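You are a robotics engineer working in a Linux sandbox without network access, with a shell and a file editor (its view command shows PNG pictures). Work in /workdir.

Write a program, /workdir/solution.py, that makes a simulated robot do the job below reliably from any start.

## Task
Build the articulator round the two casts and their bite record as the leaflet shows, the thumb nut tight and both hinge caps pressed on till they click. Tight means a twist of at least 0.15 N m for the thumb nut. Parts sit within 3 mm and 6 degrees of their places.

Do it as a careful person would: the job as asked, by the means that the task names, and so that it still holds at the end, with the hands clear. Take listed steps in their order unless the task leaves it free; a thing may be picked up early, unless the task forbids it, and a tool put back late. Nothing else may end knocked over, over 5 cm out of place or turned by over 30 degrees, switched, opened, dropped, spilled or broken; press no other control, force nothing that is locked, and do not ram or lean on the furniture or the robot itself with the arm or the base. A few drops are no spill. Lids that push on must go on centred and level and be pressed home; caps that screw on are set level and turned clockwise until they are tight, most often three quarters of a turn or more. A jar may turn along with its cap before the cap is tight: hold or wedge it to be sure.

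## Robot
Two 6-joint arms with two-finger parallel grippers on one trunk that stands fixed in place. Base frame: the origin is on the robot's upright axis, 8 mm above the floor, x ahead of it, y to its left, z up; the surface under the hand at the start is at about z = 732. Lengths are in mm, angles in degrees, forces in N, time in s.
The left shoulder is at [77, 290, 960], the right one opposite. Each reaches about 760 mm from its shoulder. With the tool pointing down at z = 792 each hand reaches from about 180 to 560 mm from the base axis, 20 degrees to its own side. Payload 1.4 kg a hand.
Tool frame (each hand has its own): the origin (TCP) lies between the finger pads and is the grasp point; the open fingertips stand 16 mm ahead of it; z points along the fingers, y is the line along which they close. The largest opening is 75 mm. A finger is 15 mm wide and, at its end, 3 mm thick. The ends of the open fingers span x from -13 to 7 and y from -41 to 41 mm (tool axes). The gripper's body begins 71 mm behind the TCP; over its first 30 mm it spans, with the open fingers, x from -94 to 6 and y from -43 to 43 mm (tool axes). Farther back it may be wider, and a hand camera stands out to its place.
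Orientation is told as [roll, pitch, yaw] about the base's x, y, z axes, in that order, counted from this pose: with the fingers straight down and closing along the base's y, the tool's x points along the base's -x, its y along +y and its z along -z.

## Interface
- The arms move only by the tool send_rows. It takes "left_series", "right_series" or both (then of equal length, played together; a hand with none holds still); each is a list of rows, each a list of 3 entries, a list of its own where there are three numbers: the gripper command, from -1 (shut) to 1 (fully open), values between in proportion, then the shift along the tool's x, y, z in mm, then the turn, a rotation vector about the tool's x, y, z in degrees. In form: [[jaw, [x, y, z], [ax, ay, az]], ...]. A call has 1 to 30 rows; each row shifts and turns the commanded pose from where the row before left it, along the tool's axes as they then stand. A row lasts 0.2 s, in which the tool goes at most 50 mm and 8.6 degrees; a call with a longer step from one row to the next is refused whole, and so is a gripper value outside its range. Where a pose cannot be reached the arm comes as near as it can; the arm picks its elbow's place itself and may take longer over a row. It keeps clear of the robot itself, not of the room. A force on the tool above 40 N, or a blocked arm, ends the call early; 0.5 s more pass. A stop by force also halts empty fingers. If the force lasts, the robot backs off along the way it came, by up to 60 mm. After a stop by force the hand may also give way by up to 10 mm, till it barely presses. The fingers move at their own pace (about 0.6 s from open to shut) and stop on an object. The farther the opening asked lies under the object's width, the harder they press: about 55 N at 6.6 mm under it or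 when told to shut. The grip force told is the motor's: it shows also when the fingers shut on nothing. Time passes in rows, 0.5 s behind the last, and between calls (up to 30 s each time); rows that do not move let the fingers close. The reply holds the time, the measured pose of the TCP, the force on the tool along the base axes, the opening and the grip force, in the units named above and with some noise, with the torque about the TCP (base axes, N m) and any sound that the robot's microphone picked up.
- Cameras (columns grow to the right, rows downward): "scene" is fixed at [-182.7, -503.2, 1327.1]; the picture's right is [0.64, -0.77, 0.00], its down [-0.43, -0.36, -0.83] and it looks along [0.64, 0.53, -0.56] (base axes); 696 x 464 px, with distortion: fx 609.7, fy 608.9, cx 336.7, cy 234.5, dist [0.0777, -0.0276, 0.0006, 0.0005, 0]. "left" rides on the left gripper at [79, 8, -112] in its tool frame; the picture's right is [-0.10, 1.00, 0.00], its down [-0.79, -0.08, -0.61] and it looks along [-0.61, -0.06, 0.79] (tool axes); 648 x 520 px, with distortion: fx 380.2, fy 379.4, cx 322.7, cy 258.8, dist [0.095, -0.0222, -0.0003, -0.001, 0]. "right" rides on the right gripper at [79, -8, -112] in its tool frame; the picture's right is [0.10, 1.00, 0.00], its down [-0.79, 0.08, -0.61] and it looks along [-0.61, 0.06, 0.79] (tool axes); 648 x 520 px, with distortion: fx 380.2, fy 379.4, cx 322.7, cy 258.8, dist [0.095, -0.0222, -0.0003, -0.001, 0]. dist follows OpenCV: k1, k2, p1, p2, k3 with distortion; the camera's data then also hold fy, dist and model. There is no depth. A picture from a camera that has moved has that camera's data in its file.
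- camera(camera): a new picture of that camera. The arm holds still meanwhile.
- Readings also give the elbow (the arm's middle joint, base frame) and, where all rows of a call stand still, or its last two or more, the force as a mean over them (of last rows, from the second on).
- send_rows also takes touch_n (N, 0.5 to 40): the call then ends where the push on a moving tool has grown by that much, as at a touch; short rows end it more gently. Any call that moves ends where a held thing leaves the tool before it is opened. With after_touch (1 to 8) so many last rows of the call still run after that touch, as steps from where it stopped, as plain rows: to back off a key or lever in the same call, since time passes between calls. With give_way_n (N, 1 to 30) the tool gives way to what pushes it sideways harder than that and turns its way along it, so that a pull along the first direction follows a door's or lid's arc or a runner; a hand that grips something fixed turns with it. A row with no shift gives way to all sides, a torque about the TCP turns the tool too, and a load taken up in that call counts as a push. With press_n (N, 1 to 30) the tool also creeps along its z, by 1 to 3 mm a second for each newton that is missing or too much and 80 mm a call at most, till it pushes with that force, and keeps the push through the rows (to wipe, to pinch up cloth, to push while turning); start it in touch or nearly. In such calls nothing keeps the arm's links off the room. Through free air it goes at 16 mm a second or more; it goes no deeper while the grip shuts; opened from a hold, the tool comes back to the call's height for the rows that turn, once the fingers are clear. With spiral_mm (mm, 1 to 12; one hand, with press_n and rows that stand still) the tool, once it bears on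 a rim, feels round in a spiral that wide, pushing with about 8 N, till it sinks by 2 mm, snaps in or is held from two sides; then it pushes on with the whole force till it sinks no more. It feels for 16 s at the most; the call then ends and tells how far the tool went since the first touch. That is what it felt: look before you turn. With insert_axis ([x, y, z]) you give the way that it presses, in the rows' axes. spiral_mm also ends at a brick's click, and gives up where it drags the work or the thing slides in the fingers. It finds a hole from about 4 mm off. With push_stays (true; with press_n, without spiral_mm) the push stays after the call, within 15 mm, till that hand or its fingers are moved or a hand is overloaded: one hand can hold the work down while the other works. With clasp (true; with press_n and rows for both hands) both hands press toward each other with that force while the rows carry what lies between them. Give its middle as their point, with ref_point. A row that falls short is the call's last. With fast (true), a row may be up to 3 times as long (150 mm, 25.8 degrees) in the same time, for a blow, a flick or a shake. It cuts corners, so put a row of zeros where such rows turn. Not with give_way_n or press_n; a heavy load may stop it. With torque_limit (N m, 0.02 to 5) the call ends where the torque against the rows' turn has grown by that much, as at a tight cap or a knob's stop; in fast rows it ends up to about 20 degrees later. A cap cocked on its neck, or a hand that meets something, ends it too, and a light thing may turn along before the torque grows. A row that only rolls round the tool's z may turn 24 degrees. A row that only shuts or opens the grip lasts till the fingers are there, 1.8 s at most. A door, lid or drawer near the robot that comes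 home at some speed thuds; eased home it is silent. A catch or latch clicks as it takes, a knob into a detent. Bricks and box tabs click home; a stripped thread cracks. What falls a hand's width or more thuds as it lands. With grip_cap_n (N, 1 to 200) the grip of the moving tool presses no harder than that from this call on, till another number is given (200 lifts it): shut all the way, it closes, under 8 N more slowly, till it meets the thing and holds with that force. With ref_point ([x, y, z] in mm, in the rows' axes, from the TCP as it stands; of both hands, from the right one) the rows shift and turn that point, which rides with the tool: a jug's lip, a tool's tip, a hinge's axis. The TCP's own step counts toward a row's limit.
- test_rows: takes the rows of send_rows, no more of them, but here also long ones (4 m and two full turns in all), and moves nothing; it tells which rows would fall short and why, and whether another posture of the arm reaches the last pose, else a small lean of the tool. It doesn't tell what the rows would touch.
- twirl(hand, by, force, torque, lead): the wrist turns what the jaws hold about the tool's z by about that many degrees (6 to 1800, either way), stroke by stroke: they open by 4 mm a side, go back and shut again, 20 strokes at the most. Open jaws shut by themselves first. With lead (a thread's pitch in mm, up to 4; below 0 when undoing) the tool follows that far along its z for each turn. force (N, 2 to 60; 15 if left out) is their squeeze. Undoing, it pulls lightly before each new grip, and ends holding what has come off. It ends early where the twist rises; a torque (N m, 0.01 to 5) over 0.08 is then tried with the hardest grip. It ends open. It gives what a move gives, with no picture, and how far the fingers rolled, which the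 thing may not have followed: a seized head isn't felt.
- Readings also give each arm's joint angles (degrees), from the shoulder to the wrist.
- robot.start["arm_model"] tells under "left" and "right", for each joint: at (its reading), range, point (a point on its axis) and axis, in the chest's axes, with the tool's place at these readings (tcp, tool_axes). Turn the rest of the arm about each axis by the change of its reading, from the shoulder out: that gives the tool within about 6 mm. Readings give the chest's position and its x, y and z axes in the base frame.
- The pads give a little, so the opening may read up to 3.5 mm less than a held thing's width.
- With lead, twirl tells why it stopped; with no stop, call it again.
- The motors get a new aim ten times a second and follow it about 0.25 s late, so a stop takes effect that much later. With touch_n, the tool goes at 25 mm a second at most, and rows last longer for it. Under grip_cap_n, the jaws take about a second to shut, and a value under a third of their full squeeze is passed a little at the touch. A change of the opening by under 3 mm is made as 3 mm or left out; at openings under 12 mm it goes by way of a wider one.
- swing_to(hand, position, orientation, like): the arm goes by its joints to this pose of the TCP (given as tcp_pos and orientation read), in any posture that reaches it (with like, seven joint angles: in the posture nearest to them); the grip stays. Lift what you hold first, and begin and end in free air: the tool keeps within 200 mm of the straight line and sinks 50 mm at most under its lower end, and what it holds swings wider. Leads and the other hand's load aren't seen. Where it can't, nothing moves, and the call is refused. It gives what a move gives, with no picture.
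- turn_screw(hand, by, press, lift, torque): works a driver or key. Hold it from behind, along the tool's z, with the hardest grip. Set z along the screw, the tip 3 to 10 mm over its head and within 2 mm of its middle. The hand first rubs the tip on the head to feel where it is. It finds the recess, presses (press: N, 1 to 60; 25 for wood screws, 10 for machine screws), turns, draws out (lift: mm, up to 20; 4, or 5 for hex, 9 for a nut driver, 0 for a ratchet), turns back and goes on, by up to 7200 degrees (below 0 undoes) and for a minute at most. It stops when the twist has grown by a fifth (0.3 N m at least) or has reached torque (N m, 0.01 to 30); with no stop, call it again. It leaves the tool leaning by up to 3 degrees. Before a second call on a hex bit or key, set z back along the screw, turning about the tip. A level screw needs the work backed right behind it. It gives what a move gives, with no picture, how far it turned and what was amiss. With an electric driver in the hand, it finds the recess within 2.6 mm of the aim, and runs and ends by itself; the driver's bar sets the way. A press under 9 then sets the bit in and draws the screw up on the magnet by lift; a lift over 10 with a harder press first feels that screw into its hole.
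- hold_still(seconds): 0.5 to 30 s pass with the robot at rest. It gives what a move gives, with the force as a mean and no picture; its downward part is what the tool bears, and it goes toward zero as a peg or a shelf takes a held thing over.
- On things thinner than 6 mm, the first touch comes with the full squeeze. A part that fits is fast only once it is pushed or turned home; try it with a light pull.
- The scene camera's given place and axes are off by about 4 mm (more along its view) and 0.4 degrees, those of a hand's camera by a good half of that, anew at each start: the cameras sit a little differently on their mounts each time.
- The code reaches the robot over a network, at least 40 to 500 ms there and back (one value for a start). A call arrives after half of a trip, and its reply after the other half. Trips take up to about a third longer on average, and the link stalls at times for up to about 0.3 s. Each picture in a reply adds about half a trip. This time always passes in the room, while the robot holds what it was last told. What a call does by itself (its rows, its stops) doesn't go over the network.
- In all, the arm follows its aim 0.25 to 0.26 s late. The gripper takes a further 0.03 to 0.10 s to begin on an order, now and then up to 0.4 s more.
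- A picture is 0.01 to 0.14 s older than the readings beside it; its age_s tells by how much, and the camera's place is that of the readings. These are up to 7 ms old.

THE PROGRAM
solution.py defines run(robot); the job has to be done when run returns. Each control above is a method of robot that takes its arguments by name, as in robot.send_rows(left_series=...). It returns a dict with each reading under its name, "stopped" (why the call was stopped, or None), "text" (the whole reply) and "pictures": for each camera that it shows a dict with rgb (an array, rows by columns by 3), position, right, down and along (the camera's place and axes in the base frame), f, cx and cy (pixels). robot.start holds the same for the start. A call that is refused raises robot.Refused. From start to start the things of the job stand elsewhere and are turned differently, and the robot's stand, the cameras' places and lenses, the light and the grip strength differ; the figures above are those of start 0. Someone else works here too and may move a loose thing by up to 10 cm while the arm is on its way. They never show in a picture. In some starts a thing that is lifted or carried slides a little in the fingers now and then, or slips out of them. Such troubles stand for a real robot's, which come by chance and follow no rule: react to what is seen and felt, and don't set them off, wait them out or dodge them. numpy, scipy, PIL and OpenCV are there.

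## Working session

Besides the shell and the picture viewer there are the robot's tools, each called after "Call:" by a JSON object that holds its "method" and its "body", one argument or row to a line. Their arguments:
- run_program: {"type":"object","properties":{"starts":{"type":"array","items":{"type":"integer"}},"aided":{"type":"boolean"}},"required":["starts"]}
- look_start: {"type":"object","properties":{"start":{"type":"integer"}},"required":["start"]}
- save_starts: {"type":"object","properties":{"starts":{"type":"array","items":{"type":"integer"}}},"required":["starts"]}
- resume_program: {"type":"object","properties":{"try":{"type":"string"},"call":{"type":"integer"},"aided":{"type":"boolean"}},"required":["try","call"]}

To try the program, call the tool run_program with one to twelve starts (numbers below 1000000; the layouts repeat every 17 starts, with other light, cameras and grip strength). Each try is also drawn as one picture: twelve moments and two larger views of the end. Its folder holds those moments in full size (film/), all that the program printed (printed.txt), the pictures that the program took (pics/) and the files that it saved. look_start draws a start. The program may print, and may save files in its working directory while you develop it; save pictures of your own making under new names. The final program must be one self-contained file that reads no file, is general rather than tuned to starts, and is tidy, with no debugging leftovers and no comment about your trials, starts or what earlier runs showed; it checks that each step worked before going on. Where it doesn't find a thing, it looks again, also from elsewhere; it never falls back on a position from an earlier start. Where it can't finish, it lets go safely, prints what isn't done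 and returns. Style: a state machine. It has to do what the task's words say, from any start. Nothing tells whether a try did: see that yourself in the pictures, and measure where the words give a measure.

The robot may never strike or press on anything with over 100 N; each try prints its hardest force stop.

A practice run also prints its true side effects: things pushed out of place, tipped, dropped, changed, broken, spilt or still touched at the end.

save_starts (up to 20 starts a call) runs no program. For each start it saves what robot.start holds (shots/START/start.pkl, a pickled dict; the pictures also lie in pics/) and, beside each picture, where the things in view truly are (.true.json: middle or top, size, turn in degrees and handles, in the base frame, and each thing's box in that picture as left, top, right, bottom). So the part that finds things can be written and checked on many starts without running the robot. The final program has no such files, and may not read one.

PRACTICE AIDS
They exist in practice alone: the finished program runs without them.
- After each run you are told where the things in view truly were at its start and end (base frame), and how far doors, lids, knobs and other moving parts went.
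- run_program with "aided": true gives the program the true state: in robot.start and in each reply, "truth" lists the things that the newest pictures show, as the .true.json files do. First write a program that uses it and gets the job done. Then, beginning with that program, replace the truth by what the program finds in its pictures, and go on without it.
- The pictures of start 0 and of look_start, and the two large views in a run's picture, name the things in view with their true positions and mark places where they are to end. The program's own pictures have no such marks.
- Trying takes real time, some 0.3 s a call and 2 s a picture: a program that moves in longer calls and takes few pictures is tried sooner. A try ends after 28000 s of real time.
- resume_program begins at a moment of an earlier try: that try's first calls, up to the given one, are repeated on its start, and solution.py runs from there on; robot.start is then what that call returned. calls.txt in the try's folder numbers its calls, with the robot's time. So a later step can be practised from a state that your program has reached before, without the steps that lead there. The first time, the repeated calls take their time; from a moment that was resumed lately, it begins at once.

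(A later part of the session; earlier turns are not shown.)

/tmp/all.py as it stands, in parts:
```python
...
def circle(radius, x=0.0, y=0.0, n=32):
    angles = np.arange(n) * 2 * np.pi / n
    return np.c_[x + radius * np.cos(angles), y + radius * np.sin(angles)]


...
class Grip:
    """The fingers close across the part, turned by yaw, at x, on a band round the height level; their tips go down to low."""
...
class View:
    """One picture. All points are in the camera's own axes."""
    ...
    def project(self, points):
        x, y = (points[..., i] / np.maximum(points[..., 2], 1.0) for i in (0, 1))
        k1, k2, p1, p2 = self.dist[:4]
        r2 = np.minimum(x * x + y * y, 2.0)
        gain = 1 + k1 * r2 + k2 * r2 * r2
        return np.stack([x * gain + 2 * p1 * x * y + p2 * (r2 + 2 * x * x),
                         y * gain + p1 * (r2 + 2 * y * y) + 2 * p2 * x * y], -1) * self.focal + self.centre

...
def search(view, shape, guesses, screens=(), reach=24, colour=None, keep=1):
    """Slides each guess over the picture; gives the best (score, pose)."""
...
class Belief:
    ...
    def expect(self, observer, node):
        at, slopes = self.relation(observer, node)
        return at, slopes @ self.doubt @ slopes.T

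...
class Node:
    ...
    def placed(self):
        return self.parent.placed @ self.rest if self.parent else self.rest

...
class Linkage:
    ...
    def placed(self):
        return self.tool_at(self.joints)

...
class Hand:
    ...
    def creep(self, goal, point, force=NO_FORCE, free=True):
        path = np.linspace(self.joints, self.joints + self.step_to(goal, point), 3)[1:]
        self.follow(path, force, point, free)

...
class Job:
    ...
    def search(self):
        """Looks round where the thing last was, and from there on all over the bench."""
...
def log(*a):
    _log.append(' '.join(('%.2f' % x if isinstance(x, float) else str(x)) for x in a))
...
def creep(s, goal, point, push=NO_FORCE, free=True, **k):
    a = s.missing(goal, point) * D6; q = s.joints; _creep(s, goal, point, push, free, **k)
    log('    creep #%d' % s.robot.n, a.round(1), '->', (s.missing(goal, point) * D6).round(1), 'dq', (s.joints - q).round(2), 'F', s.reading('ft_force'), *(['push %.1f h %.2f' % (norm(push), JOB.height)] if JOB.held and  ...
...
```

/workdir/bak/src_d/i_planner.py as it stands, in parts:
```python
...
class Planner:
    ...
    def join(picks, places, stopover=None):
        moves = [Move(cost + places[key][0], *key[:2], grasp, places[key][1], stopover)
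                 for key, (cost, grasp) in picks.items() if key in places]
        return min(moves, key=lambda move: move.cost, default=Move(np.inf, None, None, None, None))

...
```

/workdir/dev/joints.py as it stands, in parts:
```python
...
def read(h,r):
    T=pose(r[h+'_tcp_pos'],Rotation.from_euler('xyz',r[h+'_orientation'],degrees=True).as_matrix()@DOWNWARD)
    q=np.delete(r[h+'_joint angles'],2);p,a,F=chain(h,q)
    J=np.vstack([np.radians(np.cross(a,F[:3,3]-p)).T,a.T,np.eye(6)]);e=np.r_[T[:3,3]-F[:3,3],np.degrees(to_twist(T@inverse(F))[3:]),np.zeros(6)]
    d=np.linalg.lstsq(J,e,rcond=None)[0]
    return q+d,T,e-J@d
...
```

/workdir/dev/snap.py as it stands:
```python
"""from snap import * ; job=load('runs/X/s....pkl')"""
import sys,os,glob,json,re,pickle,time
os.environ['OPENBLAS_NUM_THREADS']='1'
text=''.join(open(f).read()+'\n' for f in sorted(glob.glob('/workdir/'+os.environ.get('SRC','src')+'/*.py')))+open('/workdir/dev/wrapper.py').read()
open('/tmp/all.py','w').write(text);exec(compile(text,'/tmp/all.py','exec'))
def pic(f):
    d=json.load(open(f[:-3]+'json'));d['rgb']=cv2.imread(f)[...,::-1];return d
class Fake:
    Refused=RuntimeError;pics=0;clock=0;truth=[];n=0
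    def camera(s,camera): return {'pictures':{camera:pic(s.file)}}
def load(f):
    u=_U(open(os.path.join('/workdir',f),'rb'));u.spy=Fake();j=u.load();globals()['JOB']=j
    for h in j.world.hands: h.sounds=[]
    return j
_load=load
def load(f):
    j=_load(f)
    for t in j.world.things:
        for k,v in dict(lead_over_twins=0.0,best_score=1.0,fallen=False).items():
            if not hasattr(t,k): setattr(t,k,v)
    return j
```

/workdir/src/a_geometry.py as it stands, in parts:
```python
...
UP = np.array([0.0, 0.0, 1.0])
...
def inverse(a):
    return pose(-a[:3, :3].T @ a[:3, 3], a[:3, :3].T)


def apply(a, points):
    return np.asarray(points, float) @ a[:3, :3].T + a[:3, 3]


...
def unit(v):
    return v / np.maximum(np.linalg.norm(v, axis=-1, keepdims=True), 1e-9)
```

```bash
cd /workdir && cat > dev/pinlog.py <<'EOF'
import glob,re,sys,numpy as np
np.set_printoptions(suppress=True,precision=1,linewidth=200)
rows=[]
for f in sorted(glob.glob('/workdir/runs/0*/log.txt')):
    t=open(f).read()
    for m in re.finditer(r'^INSERT incisal pin.*?(?=^[A-Z])',t,re.S|re.M):
        st=[(np.array(a.split(),float),np.array(b.split(),float),float(h)) for a,b,h in re.findall(r'creep #\d+ \[(.*?)\] -> \[(.*?)\].*? h (\S+)',m.group(0))]
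        st=[s for s in st if 65<s[2]<92]
        if len(st)<3: continue
        drift=[np.hypot(*s[1][:2]) for s in st]
        rows.append((max(drift),f.split('/')[3],np.array(drift),np.array([s[2] for s in st])))
rows.sort(key=lambda r:-r[0])
print(len(rows)); print(np.percentile([r[0] for r in rows],[25,50,75,90,95]))
for r in rows[:16]: print(r[1],r[2][:10],r[3][:10])
print('first step drift',np.percentile([r[2][0] for r in rows],[25,50,75,90,95]),'first h',np.percentile([r[3][0] for r in rows],[5,25,50,75,95]))
EOF
python3 dev/pinlog.py; grep -h -A0 "^    incisal pin .*Grip" runs/0[45]*/log.txt runs/060*/log.txt | sed 's/Grip(.*)//' | awk '{print $3,$5}' | sort | uniq -c
```

```text
98
[1.4 2.6 4.4 6.5 7.3]
031_start44 [2.2 2.2 1.3 5.5 4.  2.  1.1 1.7 1.3 1.1] [89.4 89.4 87.8 88.4 87.8 86.8 90.8 88.6 89.4 88.3]
031_start44 [ 1.2  1.5  0.9  1.6  1.4  8.5 10.   6.   3.6  4.4] [89.1 89.3 88.1 88.5 88.  74.8 88.  88.5 87.2 89.8]
031_start46 [0.6 0.9 1.5 4.1 3.7 1.4 3.4 2.3 4.2 6.7] [89.5 89.1 87.4 87.8 87.6 86.4 88.8 88.3 80.7 88.1]
056_start59 [0.8 0.9 0.4 1.5 0.6 0.  7.9 2.6 2.2 5.2] [87.3 87.3 87.  85.2 87.6 86.8 76.1 86.5 86.9 80.4]
057_start5003 [1.7 1.5 1.7 7.5 1.4 1.4 5.3 3.6] [89.2 88.5 87.8 78.3 87.7 88.  79.5 71.7]
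021_start8 [4.7 2.6 3.5 3.5 5.4 3.  3.6 1.  4.  4.1] [90.2 87.1 87.6 87.6 79.6 87.3 87.8 83.7 86.9 87.2]
031_start33 [0.4 1.1 0.7 2.1 0.7 3.8 7.2 4.6 4.8 3.2] [88.4 88.8 87.3 88.2 87.4 81.4 82.4 80.8 81.  71.4]
054_start4005 [0.9 1.  0.4 2.1 7.2 6.2 4.9 0.4 2.2 2.8] [89.1 89.2 88.2 83.8 87.  86.7 86.2 89.7 88.7 78.7]
031_start44 [0.7 0.8 0.8 1.5 0.8 0.9 0.8 2.1 4.  3.1] [89.4 89.5 87.8 89.4 88.1 88.5 88.2 83.4 88.6 88.2]
025_start12 [0.7 6.  1.7 0.6 2.5 2.5 1.3 4.7 3.7 0.6] [91.1 86.9 87.  85.2 86.  86.  83.3 84.7 86.2 83.7]
031_start44 [2.5 2.6 1.3 1.7 1.1 2.  4.1 3.2 1.4 2.8] [89.7 89.8 88.5 88.8 88.5 84.  89.6 88.9 87.9 88.7]
053_start4006 [0.8 0.8 1.1 0.5 0.5 6.  1.1] [88.5 88.6 87.  87.3 87.  72.9 65.8]
058_start5012 [1.  1.8 1.9 1.7 1.7 1.8 1.3 1.3 0.7 0.7] [88.2 87.9 86.1 86.2 86.2 85.5 87.7 87.7 86.7 86.7]
054_start1002 [0.8 0.8 1.2 5.3 2.6 5.5 4.9 2.7] [87.5 87.4 86.7 82.1 83.4 80.2 80.3 68.7]
030_start19 [0.6 0.6 0.5 0.4 0.5 3.6 1.1 0.9 3.1 3.4] [87.9 88.  86.7 86.8 86.6 82.5 87.  86.8 82.3 80.9]
025_start3 [0.6 2.3 5.2 5.  4.7] [88.2 86.2 83.5 76.8 70.2]
first step drift [0.4 0.7 1.2 2.2 3. ] first h [86.  87.7 88.3 89.1 90.4]
     64  
      1 left -90
      1 left 102
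      1 left 114
      1 right -90
      1 right 114
      4 right 12
     23 right 24
     26 right 36
      1 right 44
      6 right 54
```

```bash
cd /workdir && cat > dev/pinlog2.py <<'EOF'
import glob,re,sys,numpy as np
np.set_printoptions(suppress=True,precision=1,linewidth=200)
for f in sorted(glob.glob('/workdir/runs/0[456]*/log.txt')):
    t=open(f).read()
    for m in re.finditer(r'^INSERT incisal pin.*?(?=^[A-Z])',t,re.S|re.M):
        head=t[:m.start()]
        mv=re.findall(r'    incisal pin (\w+) Grip.*? tilt (\S+)',head)[-1:]
        q=re.findall(r'follow.* q \[(.*?)\]',head)[-1].split()
        words=[];pecks=0;prev=False
        for l in m.group(0).split('\n'):
            c=re.search(r'creep #\d+ \[(.*?)\] -> \[(.*?)\].*? push (\S+) h (\S+)',l)
            if c:
                if not prev: pecks+=1; words.append('|'); n=0
                n+=1
                b=-np.array(c[2].split(),float)
                if float(c[4])>78 and n<4 and pecks<3: words.append('(%.1f %.1f %s%s)'%(b[0],b[1],c[4][:4],'*'*int(float(c[3])/2.5)))
            prev=bool(c)
            g=re.search(r'to target \[(.*?)\]',l)
            if g and 0<pecks<3 and float(g[1].split()[2])>50: words.append('see'+str(np.array(g[1].split(),float)[:3]).replace('  ',' '))
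        print(f.split('/')[3].replace('start',''),mv[0][0][0] if mv else '',mv[0][1] if mv else '',q[5],'n',pecks,' '.join(words)[:170])
EOF
python3 dev/pinlog2.py | tail -62
```

```text
042_1002 r 12 -1. n 1 | (0.0 -0.4 86.8) (0.0 -0.3 83.4)
042_1015 r 36 0. n 1 | (0.1 -0.2 89.7) (-0.6 -1.1 84.3) (-0.4 -0.9 78.2)
042_1023 r 36 -7. n 1 | (1.0 0.6 87.7) (0.4 0.1 84.0) (0.1 -0.2 80.1)
042_1045 r 24 -17. n 1 | (0.7 1.0 90.6) (-0.1 0.2 87.4*) (-0.0 0.3 87.2)
042_1047 r 36 6. n 1 | (0.8 0.2 87.7) (0.8 -0.2 84.2) (1.2 0.3 81.3)
042_1067 r 36 -2. n 1 | (0.1 -0.3 88.2) (0.2 -0.1 87.8) (-1.0 -2.0 79.2*)
042_1070 r 12 2. n 2 | (-0.1 -0.4 88.6) (-0.2 -0.4 88.1) (-2.0 0.1 85.6*) see[-0.9 -0.9 86.1] see[-2.2 -2.1 86.9] see[-2.1 -2.3 87.1] see[ 0.7 -0.8 88.6] | (1.3 0.2 85.7) (1.1 -0.0 83.2) (1.3
042_36 r 24 -23. n 1 | (0.7 0.3 87.6) (0.9 0.5 84.2) (0.9 0.6 81.4)
043_51 r 24 -21. n 1 | (-0.8 -0.3 88.4) (1.0 2.1 86.6) (0.8 2.0 83.0)
043_52 r 24 -22. n 20 | (-0.3 -0.2 88.0) | (0.1 -0.2 85.8) | | | | | | | | | | | | | | | | | |
043_58 r 24 -24. n 1 | (0.7 0.5 90.6) (-0.5 -0.1 86.5*) (0.2 0.5 82.1)
043_60 r 24 -4. n 2 | (-1.0 -0.0 88.6) (-0.8 0.2 88.6) (-1.3 -0.4 86.8*) see[-0.3 2.9 86.2] see[-2.4 -1.1 87.2] | (1.3 0.5 85.9) (1.3 0.5 81.1)
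046_56 r 24 -27. n 1 | (3.6 2.7 90.7) (-0.1 -0.8 81.9*)
046_59 r 24 -22. n 1 | (-0.6 0.2 88.2) (0.6 1.3 88.5) (1.4 1.0 81.7*)
046_61 r 114 105. n 1 |
046_61 r 54 1. n 1 | (0.6 0.5 87.1) (0.7 0.3 83.6)
046_62 l 102 -11. n 1 |
046_62 r 54 5. n 1 | (0.9 2.1 88.8) (0.9 2.0 88.8) (-1.0 -1.7 85.8*)
046_64 r 36 -3. n 1 | (-0.1 -0.7 86.8) (0.4 -0.4 84.0) (0.3 -0.6 80.5)
050_3005 r 36 -6. n 1 | (-0.4 -0.3 89.5) (1.6 2.0 90.6) (-1.4 -2.3 81.9*)
051_2016 r 36 7. n 1 | (1.7 2.3 90.2) (0.9 1.0 88.6) (0.9 1.0 88.6)
051_3005 l -90 17. n 1 |
051_3005 r 54 0. n 1 | (0.1 -0.1 87.2) (0.0 -0.3 84.7) (0.1 -0.2 81.1)
053_4002 r 24 -12. n 1 | (0.9 0.4 88.0) (0.9 0.4 85.4) (0.9 0.4 81.8)
053_4006 r 36 8. n 1 | (0.6 -0.5 88.5) (0.6 -0.5 88.5) (0.2 -1.1 86.9*)
054_1002 r 24 -26. n 1 | (-0.5 0.6 87.4) (-0.6 0.6 87.3) (-1.0 0.7 86.7*)
054_1015 r 36 4. n 1 | (1.1 0.1 86.5) (1.0 0.0 83.4) (0.7 -0.1 79.3)
054_1045 r 24 -12. n 2 | (0.9 -0.2 88.2) (0.7 -0.4 87.9) (0.2 -0.8 86.8*) see[ 1.4 0.5 87.1] see[-0.8 -3.6 88.2] see[-0.7 -3.1 88.6] see[-0.1 -0.4 90.1] | (0.3 -0.6 87.8) (0.2 -0.4 87.6) (-0.6 
054_4000 r 36 -0. n 1 | (-0.0 0.0 84.6) (0.8 0.9 81.8)
054_4002 r 24 -14. n 1 | (0.5 -0.3 87.9) (1.0 0.0 82.3) (1.0 -0.2 78.2)
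054_4005 r 44 4. n 2 | (0.4 0.8 89.1) (0.5 0.9 89.1) (0.2 0.4 88.2*) see[ 0.8 4.5 87.4] | (-0.4 -0.0 89.7) (1.1 1.9 88.7) (-0.7 -2.7 78.7*)
054_50 r 54 69. n 1 |
054_50 r 54 -3. n 1 | (0.4 0.9 87.8) (0.4 1.0 87.4)
056_59 r 24 -17. n 2 | (-0.7 0.3 87.3) (-0.4 0.8 87.3) (-0.2 0.4 87.0*) see[-1.6 3. 84.2] see[-1.3 -3.2 85.7] see[-0.5 -1.2 85.5] see[-0.1 1.7 87.9] see[ 0.4 0.4 88.4] | (1.8 1.2 84.6) (1.8 1
057_5000 r 24 -20. n 1 | (0.9 -0.2 88.0) (2.4 1.3 86.3) (2.5 1.3 83.8)
057_5001 r 36 4. n 1 | (-0.2 -0.6 85.9) (-0.2 -0.7 80.3)
057_5002 r 36 5. n 1 | (0.3 0.2 88.3) (1.9 1.9 85.4) (1.8 1.8 84.7)
057_5003 r 24 -14. n 19 | (-0.9 -1.5 89.1) | (-0.8 -1.3 88.5) | | | | | | | | | | | | | | | | |
057_5004 r 24 -25. n 1 | (-0.4 0.1 86.0) (-0.3 -0.0 82.4)
057_5005 r 36 3. n 1 | (0.5 -0.2 87.1) (1.0 0.1 82.4)
057_5006 r 24 -15. n 1 | (-0.5 0.2 86.7) (-0.9 0.7 86.6) (-1.7 -0.3 84.6*)
057_5007 r 24 -22. n 1 | (1.1 2.0 85.6) (0.5 1.4 81.8)
057_5008 r 36 6. n 2 | (0.1 0.1 90.0) (-0.3 -0.5 88.6*) (0.2 0.2 88.9) see[-0.1 1.5 88.3] see[-0.7 1.5 87.3] | (0.2 1.1 90.5) (-0.6 0.1 89.1) (1.0 2.1 89.2)
057_5009 r 36 6. n 1 | (-0.0 0.3 90.2) (-0.7 -1.5 86.1*) (-0.1 -0.9 81.0)
058_5010 r 36 -7. n 1 | (0.4 0.1 88.0) (2.4 3.4 85.3) (1.4 2.0 84.8)
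058_5011 r 36 -1. n 1 | (-0.0 0.2 85.6) (-0.1 0.2 81.8)
058_5012 r 24 -19. n 2 | (-0.9 0.4 88.1) (-1.6 0.8 87.9) (-1.9 0.4 86.1*) see[-1.5 1.1 86.5] | (1.2 0.6 87.7) (1.1 0.6 87.7) (0.7 0.2 86.6*)
058_5013 r 36 -0. n 1 | (0.2 0.9 87.6) (0.7 1.8 84.4) (0.6 1.9 79.7)
058_5014 r 12 5. n 1 | (-0.0 -0.0 88.1) (-0.1 -0.0 87.9) (0.9 0.0 84.4*)
058_5015 r 24 -12. n 1 | (1.2 0.7 89.4) (1.0 0.4 88.3) (0.4 -0.5 83.6)
058_5016 r 24 -21. n 1 | (1.4 1.4 88.1) (0.8 0.9 83.8)
058_5019 r 36 6. n 1 | (0.4 0.5 88.2) (0.7 0.8 88.3) (0.3 0.6 87.2*)
059_5014 r 12 3. n 2 | (-0.4 0.2 88.4) (-0.1 0.3 88.4) (-0.1 0.3 88.1*) see[-1.2 0.1 87.6] see[-2. -0.7 87.9] | (0.8 1.1 89.7) (0.5 0.1 87.8) (0.8 0.1 87.5)
059_5031 r 24 -21. n 1 | (-0.4 0.7 88.5) (-0.1 0.5 88.4) (-0.4 0.5 87.2*)
060_5014 r 24 -36. n 1 | (0.4 -0.2 87.0) (1.6 -0.0 85.3) (0.9 0.1 83.5)
```

```bash
cd /workdir && cat dev/replay.py | head -40; ls runs/058_start5012 | grep -v '^v' | tail -8; ls runs/058_start5012/pics | tail -3; ls -d runs/*/pics | wc -l; ls runs/*/s*insert.pkl | cut -d/ -f2 | sort -u | tr '\n' ' '; cat src/b_shape.py | sed -n 1,110p
```

```text
"""python3 dev/replay.py run [-v] [upto=N] [show=N,N]: replays the pictures of an aided run through the present perception"""
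import sys,os,glob,json,re,pickle
os.environ['OPENBLAS_NUM_THREADS']='1'
text=''.join(open(f).read()+'\n' for f in sorted(glob.glob('/workdir/src/*.py')))+open('/workdir/dev/wrapper.py').read()
exec(compile(text,'all','exec'));open('/tmp/all.py','w').write(text)
TRUE={'incisal table':'incisal table','mounting plate':'mounting plate','lower cast':'yellow lower cast','bite record':'bite record','upper cast':'green upper cast','left post':'fork post','right post':'fork post','arm':'articulator arm','thumb nut':'thumb nut','left cap':'hinge cap','right cap':'hinge cap','incisal pin':'incisal pin'}
MID={'incisal table':11,'mounting plate':10,'yellow lower cast':20.5,'bite record':5.5,'green upper cast':30.3,'fork post':57,'articulator arm':6,'thumb nut':7,'hinge cap':7.5,'incisal pin':57}
def pic(f):
    d=json.load(open(f[:-3]+'json'));d['rgb']=cv2.imread(f)[...,::-1];return d
class Fake:
    Refused=RuntimeError;pics=0;clock=0;truth=[]
    def camera(s,camera): return {'pictures':{camera:pic(s.file)}}
def replay(name,verbose=False,upto=9999,show=()):
    global JOB
    d='/workdir/runs/'+name;calls=pickle.load(open(d+'/calls.pkl','rb'));lines=open(d+'/log.txt').read().split('\n')
    files=[f for f in sorted(glob.glob(d+'/pics/*.png'),key=lambda f:int(os.path.basename(f).split('_')[0])) if '/000_' not in f]
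    r=Fake();r.start=pickle.load(open(d+'/start.pkl','rb')) if os.path.exists(d+'/start.pkl') else pickle.load(open('/workdir/shots/%s/start.pkl'%name.split('start')[1],'rb'))
    r.start['pictures']={h:pic(d+'/pics/000_%s.png'%h) for h in SIDE}
    JOB=job=Job(r);w=job.world;events={}
    for l in lines:
        m=re.match(r'([A-Z_]+) ([a-z ]*) #(\d+)',l)
        if m: events.setdefault(int(m[3]),[]).append((m[1],m[2]))
        m=re.match(r'    creep #(\d+).*push 5',l)
        if m: events.setdefault(int(m[1]),[]).append(('JOSTLE',''))
    snaps=sorted(glob.glob(d+'/s*_lift.pkl') or glob.glob(d+'/s*_insert.pkl'));out=[];frame=None;state=''
    os.makedirs('/tmp/rp',exist_ok=True);os.chdir('/tmp/rp')
    for i,(what,k,rep) in enumerate(calls[:upto]):
        r.n=i+1
        for ev,part in events.get(i,[]):
            if ev!='JOSTLE': state=ev
            if part: job.part=w.named[part]
            if ev=='JOSTLE': w.jostle()
            if ev=='LIFT':
                f=[s for s in snaps if int(os.path.basename(s)[1:5])>=i]
                if not f: return out
                u=_U(open(f[0],'rb'));u.spy=r;m=u.load().move;job.hand=getattr(w,m.hand.name)
                stop=m.stopover and (w.frame if isinstance(m.stopover[0],Thing) else w.bench,m.stopover[1])
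                job.move=Move(m.cost,job.hand,m.grip,min((t@m.pick for t in job.part.turns()),key=lambda p:norm(to_twist(inverse(job.hand.tool.placed)@job.part.placed@p)[3:])),m.place,stop);job.take_hold()
            if ev=='RELEASE': job.give_up_hold()
            if ev=='CHOOSE' and job.part and job.part.parent is w.frame and not job.move.stopover: job.part.set_on=True
s0729_choose.pkl
s0745_choose.pkl
s0757_lift.pkl
s0763_insert.pkl
s0816_choose.pkl
s0816_inspect.pkl
solution.py
start.pkl
887_left.png
889_left.json
889_left.png
204
012_start0 012_start1 015_start0 015_start1 015_start2 015_start3 015_start4 015_start5 019_start0 021_start10 021_start11 021_start6 021_start7 021_start8 021_start9 022_start8 025_start1 025_start12 025_start13 025_start14 025_start15 025_start2 025_start3 025_start4 025_start5 026_start1 026_start13 026_start16 026_start2 028_start20 028_start24 028_start26 028_start28 030_start14 030_start16 030_start19 030_start22 030_start25 030_start28 030_start30 030_start5 031_start33 031_start34 031_start35 031_start37 031_start38 031_start40 031_start41 031_start43 031_start44 031_start46 032_start44 033_start44 034_start41 036_start44 037_start32 037_start36 037_start39 037_start42 037_start45 037_start47 037_start48 037_start50 042_start1002 042_start1015 042_start1023 042_start1045 042_start1047 042_start1067 042_start1070 042_start36 043_start51 043_start52 043_start55 043_start57 043_start58 043_start60 044_start1002 044_start31 044_start49 044_start53 045_start1002 046_start54 046_start56 046_start59 046_start61 046_start62 046_start64 050_start3005 051_start2016 051_start3005 053_start4000 053_start4002 053_start4006 054_start1002 054_start1015 054_start1045 054_start4000 054_start4002 054_start4005 054_start50 054_start59 056_start59 057_start5000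 057_start5001 057_start5002 057_start5003 057_start5004 057_start5005 057_start5006 057_start5007 057_start5008 057_start5009 058_start5010 058_start5011 058_start5012 058_start5013 058_start5014 058_start5015 058_start5016 058_start5019 059_start5014 059_start5031 060_start5014 # ---------------------------------------------------------------------------
# Shapes: unions of convex solids, with the edges that a camera can see
# ---------------------------------------------------------------------------

def rectangle(x0, x1, half_y, y=0.0):
    return np.array([[x0, y - half_y], [x1, y - half_y], [x1, y + half_y], [x0, y + half_y]], float)


def circle(radius, x=0.0, y=0.0, n=32):
    angles = np.arange(n) * 2 * np.pi / n
    return np.c_[x + radius * np.cos(angles), y + radius * np.sin(angles)]


def mirrored(half):
    """An outline from its left half, given from the rear to the front."""
    return np.array(list(half) + [(x, -y) for x, y in reversed(half) if y], float)


def halfspaces(points):
    return np.unique(ConvexHull(points).equations.round(5), axis=0)


def outside(solids, points):
    """How far, at least, each point is from the convex solids."""
    return np.min([(points @ planes[:, :3].T + planes[:, 3]).max(-1) for planes in solids], 0, initial=np.inf)


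def hidden(solids, eye, points, slack=0.4):
    """Which points have one of the convex solids between them and the eye."""
    out = np.zeros(len(points), bool)
    rays = points - eye
    for planes in solids:
        start = planes[:, :3] @ eye + planes[:, 3] + slack
        rate = rays @ planes[:, :3].T
        rate[np.abs(rate) < 1e-9] = 1e-9
        t = -start / rate
        enter = np.where(rate < 0, t, 0).max(1)
        out |= enter < np.where(rate > 0, t, 1).min(1).clip(None, 1)
    return out


class Shape:
    """Its edges under the height shade lie in its own shadow, and count only where it is seen from below."""

    def __init__(self, spacing=2.0, colour=None, shade=-np.inf):
        self.spacing, self.colour, self.shade = spacing, colour, shade
        self.solids, self.corners = [], []
        self.samples = np.zeros((0, 16))

    def edge(self, a, b, n1, n2, radius, crease, weight, sunk=0.0):
        """Samples of an edge between two faces, rounded off by the radius, perhaps sunk into a solid."""
        length = norm(b - a)
        count = max(1, int(round((length - 2) / self.spacing)))
        margin = min(1.0 / length, 0.5)
        along = margin + (1 - 2 * margin) * (np.arange(count) + 0.5) / count
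        core = a + along[:, None] * (b - a) - radius * (n1 + n2) / (1 + n1 @ n2)
        weight *= min(1.0, length / count / self.spacing)
        rest = np.r_[(b - a) / length, n1, n2, radius, crease * weight, weight, sunk]
        self.samples = np.vstack([self.samples, np.c_[core, np.tile(rest, (count, 1))]])

    def solid(self, points):
        self.solids.append(halfspaces(points))
        self.corners.append(np.asarray(points, float))
        return self

    def prism(self, outline, z0, z1, radius=0.0, top=1.0, side=1.0, foot=1.0, crease=0.3, at=np.eye(4)):
        """An upright prism; top, side and foot are the weights of those edges."""
        n, axes = len(outline), at[:3, :3]
        low, high = (apply(at, np.c_[outline, np.full(n, z)]) for z in (z0, z1))
        normals = np.cross(unit(np.roll(low, -1, 0) - low), axes[:, 2])
        for i in range(n):
            j = (i + 1) % n
            if top:
                self.edge(high[i], high[j], axes[:, 2], normals[i], radius, crease, top)
            if foot:
                self.edge(low[i], low[j], -axes[:, 2], normals[i], radius, crease, foot)
            if side:
                sharp = normals[i - 1] @ normals[i] < 0.9
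                self.edge(low[i], high[i], normals[i - 1], normals[i], radius * sharp, crease * sharp, side)
        return self.solid(np.vstack([low, high]))

    def hole(self, outline, z, weight=0.5, sunk=0.0, face=UP):
        rim = np.c_[outline, np.full(len(outline), z)] - sunk * face
        for a, b in zip(rim, np.roll(rim, -1, 0)):
            self.edge(a, b, face, np.cross(UP, unit(b - a)), 0.0, 1.0, weight, sunk)
        return self

    def contour(self, points, outward, toward, weight=1.0):
        """A line that is an outline for any eye lying roughly in the direction toward."""
            side = unit(np.cross(b - a, toward))
            side *= np.sign(side @ outward)
            front = unit(np.cross(side, b - a))
            self.edge(a, b, unit(front + 0.1 * side), unit(0.1 * side - front), 0.0, 0.0, weight)
        return self

    def box(self):
        corners = np.vstack(self.corners)
        return np.array([corners.min(0), corners.max(0)])

    @property
    def middle(self):
        return self.box.mean(0)

    def radius(self):
        return norm(np.vstack(self.corners) - self.middle).max()
```

```bash
cd /workdir && cat > dev/pinview.py <<'EOF'
from snap import *
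import snap
def picture_at(run,call):
    calls=pickle.load(open(run+'/calls.pkl','rb'))
    files=[f for f in sorted(glob.glob(run+'/pics/*.png'),key=lambda f:int(os.path.basename(f).split('_')[0])) if '/000_' not in f]
    return files[sum(c[0]=='camera' for c in calls[:call])-1]
def cases():
    for run in sorted(glob.glob('/workdir/runs/05[3-9]*'))+glob.glob('/workdir/runs/060*'):
        if not os.path.exists(run+'/log.txt'): continue
        t=open(run+'/log.txt').read()
        ms=list(re.finditer(r'^INSERT incisal pin #(\d+).*?(?=^[A-Z])',t,re.S|re.M))
        if ms and t.startswith('PREPARE'): yield run,int(ms[-1][1]),ms[-1][0]
if __name__=='__main__':
  tiles=[];R=[]
  for run,n,text in cases():
    j=load('%s/s%04d_insert.pkl'%(run,n));w=j.world;h=j.hand;arm=w.named['arm'];pin=j.part
    view=View(pic(picture_at(run,n)));eye=h.camera.placed
    los=unit((apply(pin.placed,(0,0,0))-eye[:3,3])*[1,1,0]);side=np.cross(los,UP)
    at,d=w.belief.expect(arm,pin);D=pin.placed[:3,:3]@d[:3,:3]@pin.placed[:3,:3].T
    st=[(-np.array(b.split(),float),float(hh)) for b,hh in re.findall(r'-> \[(.*?)\].*? h (\S+)',text)]
    one=text.count('look #')<=2
    ins=np.array([s[0][:3]+np.cross(np.radians(s[0][3:]),(82-s[1])*UP) for s in st if 40<s[1]<76]).mean(0)
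    print(run[-13:],'los %.0f sig %.2f %.2f'%(np.degrees(np.arctan2(los[1],los[0])),np.sqrt(los@D@los),np.sqrt(side@D@side)),'in-hole los %.1f side %.1f'%(ins@los,ins@side),'arm',(ins@arm.placed[:3,:2]).round(1),one)
    if one: R.append([ins@los,ins@side,*(ins@arm.placed[:3,:2])])
    a=view.project(apply(inverse(eye)@pin.placed,np.c_[circle(4,n=24),np.zeros(24)]));b=view.project(apply(inverse(eye)@arm.placed,np.c_[circle(4.5,-61.3,n=24),np.full(24,12)]))
    c=((a.mean(0)+b.mean(0))/2).round().astype(int)-[22,28];Z=7
    im=cv2.resize(cv2.copyMakeBorder(view.rgb,50,50,50,50,0)[c[1]+50:c[1]+106,c[0]+50:c[0]+94,::-1],None,fx=Z,fy=Z,interpolation=cv2.INTER_CUBIC)
    for p in np.vstack([a,b]): cv2.circle(im,tuple(((p-c+.5)*Z).astype(int).tolist()),1,(0,255,0),-1)
    tiles.append(im[::-1,::-1])
  print(np.mean(R,0),np.std(R,0))
  cv2.imwrite('/tmp/m.png',np.vstack([np.hstack(tiles[i:i+6]) for i in (8,14)]))
EOF
dev/py pinview.py
```

```text
053_start4002 los 66 sig 1.84 0.25 in-hole los 0.2 side 0.5 arm [ 0.6 -0.1] True
053_start4006 los 55 sig 1.56 0.44 in-hole los -0.5 side 0.6 arm [ 0.2 -0.7] True
054_start1002 los 34 sig 1.78 0.25 in-hole los -0.6 side 0.2 arm [ 0.  -0.7] True
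054_start1015 los 55 sig 1.55 0.35 in-hole los 0.7 side 0.7 arm [1.  0.3] True
054_start1045 los 61 sig 1.80 0.25 in-hole los -0.1 side 0.3 arm [ 0.2 -0.2] False
054_start4000 los 50 sig 1.53 0.27 in-hole los 1.0 side -0.3 arm [0.5 0.9] False
054_start4002 los 68 sig 1.85 0.25 in-hole los 0.5 side 0.8 arm [0.9 0.2] True
054_start4005 los 57 sig 1.39 0.46 in-hole los -0.6 side 0.3 arm [-0.1 -0.6] FalseTraceback (most recent call last):
  File "/workdir/dev/pinview.py", line 27, in <module>
    im=cv2.resize(cv2.copyMakeBorder(view.rgb,50,50,50,50,0)[c[1]+50:c[1]+106,c[0]+50:c[0]+94,::-1],None,fx=Z,fy=Z,interpolation=cv2.INTER_CUBIC)
cv2.error: OpenCV(4.12.0) /io/opencv/modules/imgproc/src/resize.cpp:4208: error: (-215:Assertion failed) !ssize.empty() in function 'resize'
```

View /tmp/m.png

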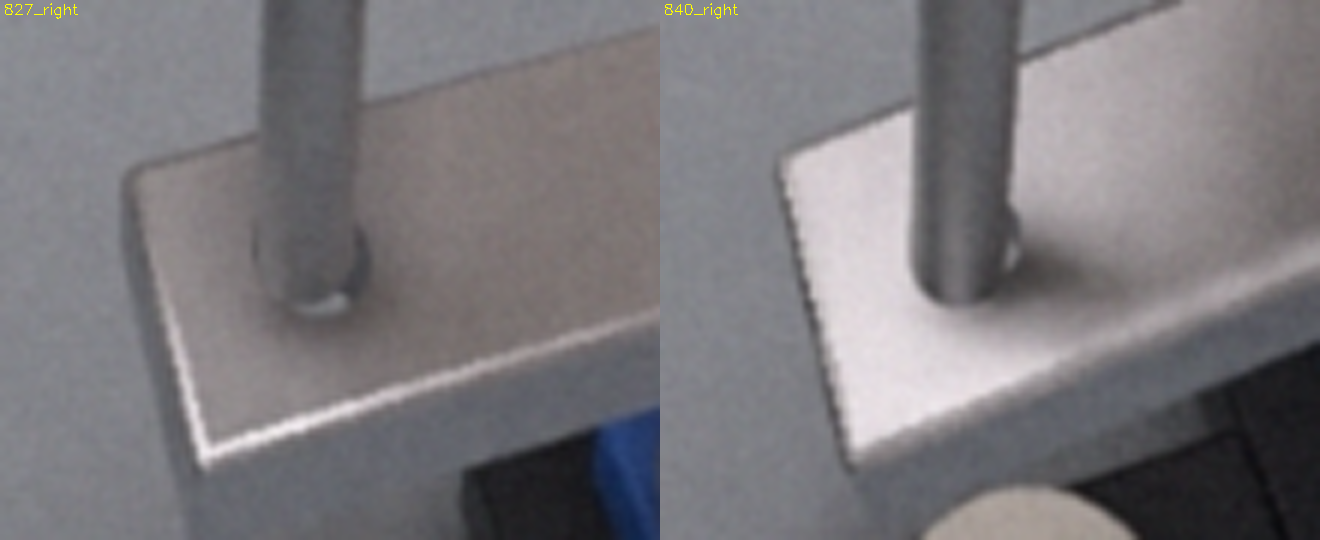

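```bash
cd /workdir && sed -i 's/^    a=view.project(apply(inverse(eye)@pin.placed/    if not j.lead_in_view: continue\n&/' dev/pinview.py && dev/py pinview.py | tail -24
```

```text
054_start4002 los 68 sig 1.85 0.25 in-hole los 0.5 side 0.8 arm [0.9 0.2] True
054_start4005 los 57 sig 1.39 0.46 in-hole los -0.6 side 0.3 arm [-0.1 -0.6] False
s/054_start50 los 50 sig 1.40 0.52 in-hole los -0.7 side 0.3 arm [-0.2 -0.7] False
057_start5000 los 66 sig 1.74 0.25 in-hole los 1.0 side 1.1 arm [1.4 0.6] True
057_start5001 los 41 sig 1.53 0.33 in-hole los 0.1 side 0.6 arm [ 0.5 -0.3] False
057_start5002 los 51 sig 1.60 0.30 in-hole los 0.4 side 0.6 arm [ 0.7 -0.1] True
057_start5003 los 65 sig 1.58 0.21 in-hole los 1.5 side 2.9 arm [3.4 0.1] False
057_start5004 los 74 sig 1.78 0.25 in-hole los 0.3 side -0.1 arm [0.  0.3] True
057_start5005 los 51 sig 1.59 0.35 in-hole los 0.9 side 0.7 arm [1.1 0.2] False
057_start5006 los 65 sig 1.84 0.25 in-hole los 1.1 side 0.7 arm [1.  0.8] True
057_start5007 los 86 sig 1.72 0.25 in-hole los 1.1 side 0.3 arm [0.4 1.1] True
057_start5008 los 55 sig 1.33 0.39 in-hole los -0.3 side 0.9 arm [ 0.5 -0.8] False
057_start5009 los 57 sig 1.50 0.40 in-hole los 0.2 side 0.3 arm [0.4 0. ] True
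058_start5010 los 65 sig 1.56 0.33 in-hole los -0.0 side 0.5 arm [ 0.5 -0.2] True
058_start5011 los 53 sig 1.59 0.40 in-hole los 0.6 side -0.0 arm [0.4 0.5] False
058_start5012 los 76 sig 1.79 0.25 in-hole los 2.5 side -0.7 arm [-0.2  2.6] False
058_start5013 los 60 sig 1.67 0.33 in-hole los 1.2 side -0.5 arm [0.1 1.3] True
058_start5014 los 3 sig 1.72 0.28 in-hole los 0.3 side -0.3 arm [0.  0.4] True
058_start5015 los 75 sig 1.75 0.25 in-hole los 0.2 side 1.0 arm [ 1.  -0.1] True
058_start5016 los 78 sig 1.77 0.24 in-hole los 1.2 side 0.7 arm [1. 1.] True
058_start5019 los 50 sig 1.56 0.30 in-hole los 0.2 side 0.6 arm [ 0.6 -0.2] True
059_start5014 los 5 sig 1.73 0.35 in-hole los 0.4 side -0.3 arm [0.  0.6] False
059_start5031 los 28 sig 1.93 0.30 in-hole los 2.3 side 0.8 arm [1.5 1.9] True
[0.55 0.48 0.62 0.32] [0.67 0.41 0.45 0.67]Traceback (most recent call last):
  File "/workdir/dev/pinview.py", line 32, in <module>
    cv2.imwrite('/tmp/m.png',np.vstack([np.hstack(tiles[i:i+6]) for i in (8,14)]))
                             ~~~~~~~~~^^^^^^^^^^^^^^^^^^^^^^^^^^^^^^^^^^^^^^^^^^^
    return _nx.concatenate(arrs, 0, dtype=dtype, casting=casting)
           ~~~~~~~~~~~~~~~^^^^^^^^^^^^^^^^^^^^^^^^^^^^^^^^^^^^^^^
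ValueError: all the input array dimensions except for the concatenation axis must match exactly, but along dimension 1, the array at index 0 has size 1848 and the array at index 1 has size 308
```

View /tmp/m.png

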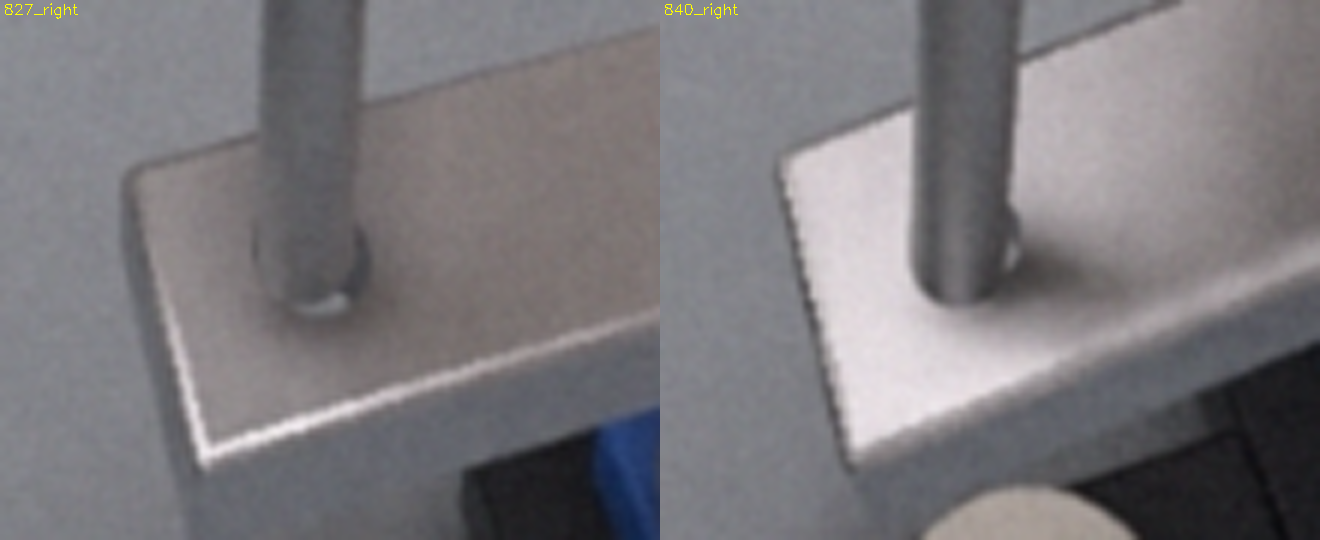

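```bash
cd /workdir && sed -i 's/for i in (8,14)/for i in (2,8)/' dev/pinview.py && dev/py pinview.py | tail -1
```

```text
[0.55 0.48 0.62 0.32] [0.67 0.41 0.45 0.67]
```

View /tmp/m.png

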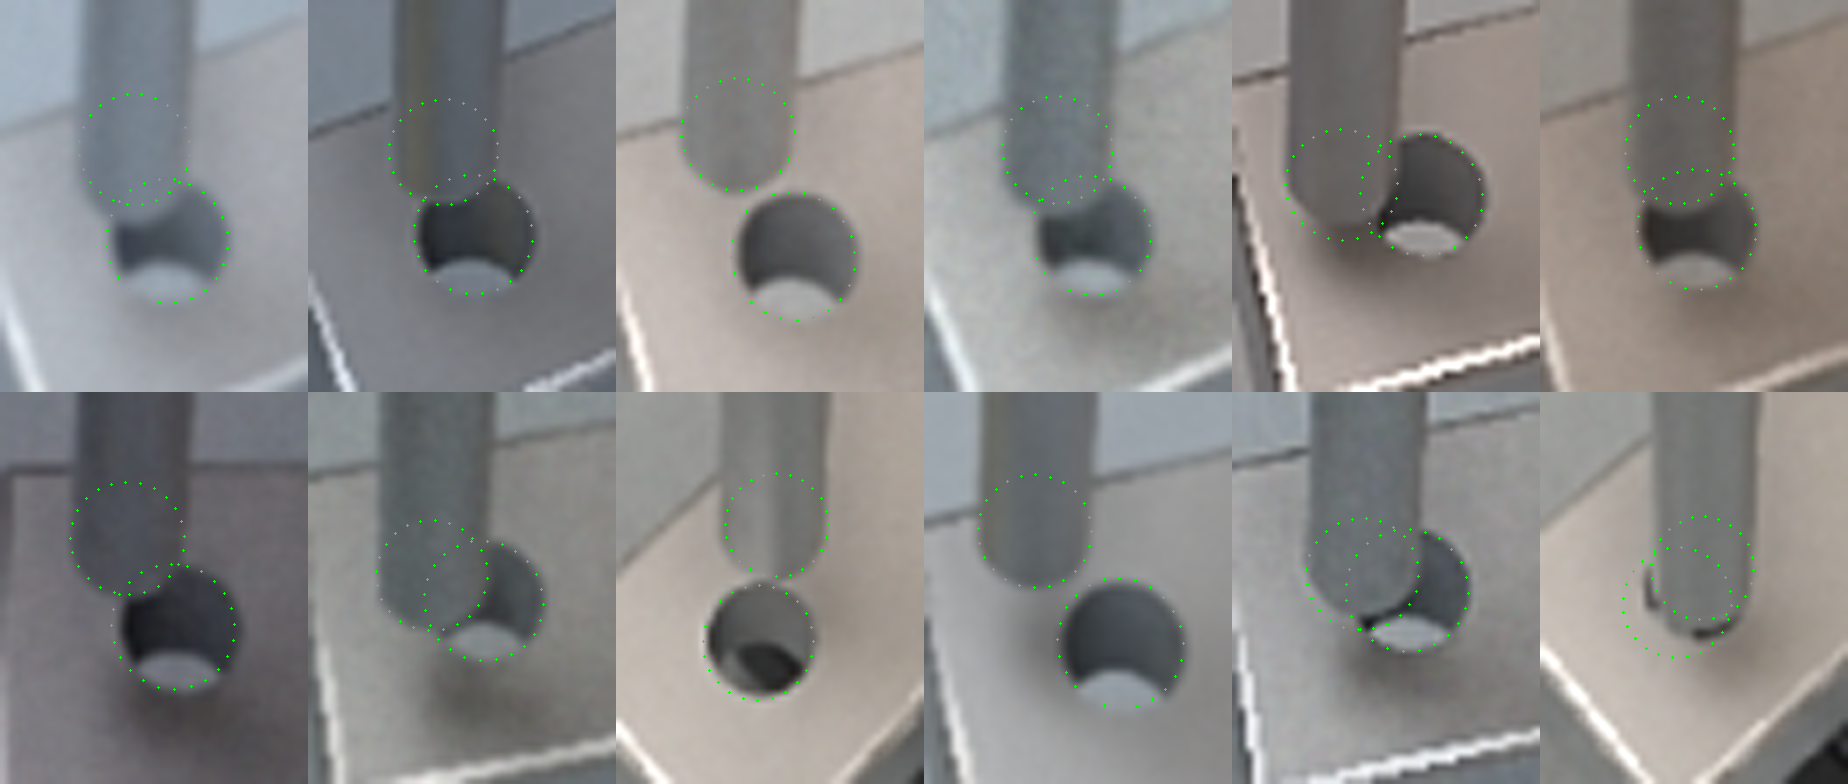

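```bash
cd /workdir && cat > dev/pinlog3.py <<'EOF'
import glob,re,collections,numpy as np
C=collections.Counter()
for f in sorted(glob.glob('/workdir/runs/0[3456]*/log.txt')):
    t=open(f).read()
    for m in re.finditer(r'^INSERT incisal pin.*?(?=^[A-Z])',t,re.S|re.M):
      for blk in re.findall(r'(?:    creep.*push.*\n)+',m.group(0)):
        st=[(float(p),float(h)) for p,h in re.findall(r'push (\S+) h (\S+)',blk)]
        for a,b,c in zip(st,st[1:],st[2:]+[(9,np.nan)]):
            if 85.5<a[1]<91:
                kind='stays' if b[1]>85 else 'tips, springs back' if c[1]>b[1]-1 else 'goes on down'
                C[b[0],kind]+=1
for k in sorted(C): print(k,C[k])
EOF
python3 dev/pinlog3.py; awk '/^INSERT incisal pin/,/^RELEASE incisal pin/' runs/057_start5003/log.txt | cut -c1-190 | sed 's/dq \[[^]]*\]//' | head -30
```

```text
(0.0, 'goes on down') 32
(0.0, 'stays') 231
(0.0, 'tips, springs back') 1
(2.5, 'goes on down') 20
(2.5, 'stays') 272
(2.5, 'tips, springs back') 2
(5.0, 'goes on down') 10
(5.0, 'stays') 114
(5.0, 'tips, springs back') 60
INSERT incisal pin #873 t=1723 cpu=177
   #874 send_rows {'stops so far': '1, the hardest at 40 N'}
    creep #874 [ 3.1  1.2 -9.8  0.2 -0.3 -0.3] -> [ 2.8  2.2  2.4  0.5 -0.3 -0.2]  F [3.4 2.8 1.9]
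   #875 send_rows {'stops so far': '1, the hardest at 40 N'}
    creep #875 [ 2.8  2.2  2.4  0.5 -0.3 -0.2] -> [ 1.3  0.6  2.   0.3 -0.1 -0.2]  F [ 0.7  0.3 -0.5]
  look #876 p181 r 1.2s llea 77/28, brec 95/40, ucas 68/59, lpos 79/32, rpos 84/36, aarm 78/74, tnut 89/100, lcap 99/100, rcap 99/100, ipin 97/78
      surprise incisal pin [ 0.16  0.29 -0.04  0.14 -0.07  0.  ]
      to target [-1.41  0.15 89.16  0.12 -0.31  0.25]
   #877 send_rows {'stops so far': '1, the hardest at 40 N'}
    creep #877 [ 1.4  0.7  2.5  0.2 -0.  -0.2] -> [-0.1  0.7  1.7  0.3  0.1 -0.2]  F [-1.7 -1.4 -1.7]
   #878 send_rows {'stops so far': '1, the hardest at 40 N'}
    creep #878 [-0.1  0.7  1.7  0.3  0.1 -0.2] -> [ 0.   0.8  1.6  0.3  0.1 -0.2]  F [ 1.1  2.  -0.8]
   #879 send_rows {'stops so far': '1, the hardest at 40 N'}
    creep #879 [ 0.   0.8  1.6  0.3  0.1 -0.2] -> [ 0.   0.7  0.4  0.2  0.2 -0.2]  F [ 2.4  1.7 -0.5]
   #880 send_rows {'stops so far': '1, the hardest at 40 N'}
    creep #880 [-0.6  0.1 -4.3 -0.1  0.5 -0.2] -> [ 0.9  1.5 -2.1  0.1  0.3 -0.2]  F [-1.  -1.   0.4] push 0.0 h 89.15
   #881 send_rows {'stops so far': '1, the hardest at 40 N'}
    creep #881 [ 0.9  1.5 -2.5  0.1  0.3 -0.2] -> [ 0.8  1.3 -1.9  0.1  0.3 -0.2]  F [-0.4 -0.9  1. ] push 0.0 h 88.54
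   #882 send_rows {'stops so far': '1, the hardest at 40 N'}
    creep #882 [ 0.8  1.3 -2.5  0.1  0.3 -0.2] -> [ 0.9  1.4 -1.7  0.2  0.2 -0.2]  F [-0.8 -1.2  2.6] push 2.5 h 87.76
   #883 send_rows {'stops so far': '1, the hardest at 40 N'}
    creep #883 [ 0.9  1.4 -2.5  0.2  0.2 -0.2] -> [ 6.4  4.   6.9  1.1 -1.3 -0.3]  F [-0.9 -0.4  3.7] push 5.0 h 78.33
   #884 send_rows {'stops so far': '1, the hardest at 40 N'}
    creep #884 [ 6.4  4.  -5.   1.1 -1.3 -0.3] -> [ -0.8  -1.1 -14.4  -0.8   1.1  -0.2]  F [1.2 1.6 4.3] push 0.0 h 87.73
   #885 send_rows {'stops so far': '1, the hardest at 40 N'}
    creep #885 [-0.8 -1.1 -2.5 -0.8  1.1 -0.2] -> [-0.5 -1.3 -2.7 -0.2  0.6 -0.2]  F [-2.2 -3.7  1.1] push 2.5 h 87.96
   #886 send_rows {'stops so far': '1, the hardest at 40 N'}
    creep #886 [-0.5 -1.3 -2.5 -0.2  0.6 -0.2] -> [ 4.8  2.2  5.9  0.8 -0.8 -0.2]  F [-1.  -1.3  3.6] push 5.0 h 79.55
   #887 send_rows {'stops so far': '1, the hardest at 40 N'}
  look #888 p182 r 1.4s llea 80/28, lcas 95/31, brec 98/39, ucas 76/65, lpos 61/37, rpos 85/52, aarm 62/78, tnut 80/100, lcap 69/100, !rcap 46/86, ipin 98/76
```

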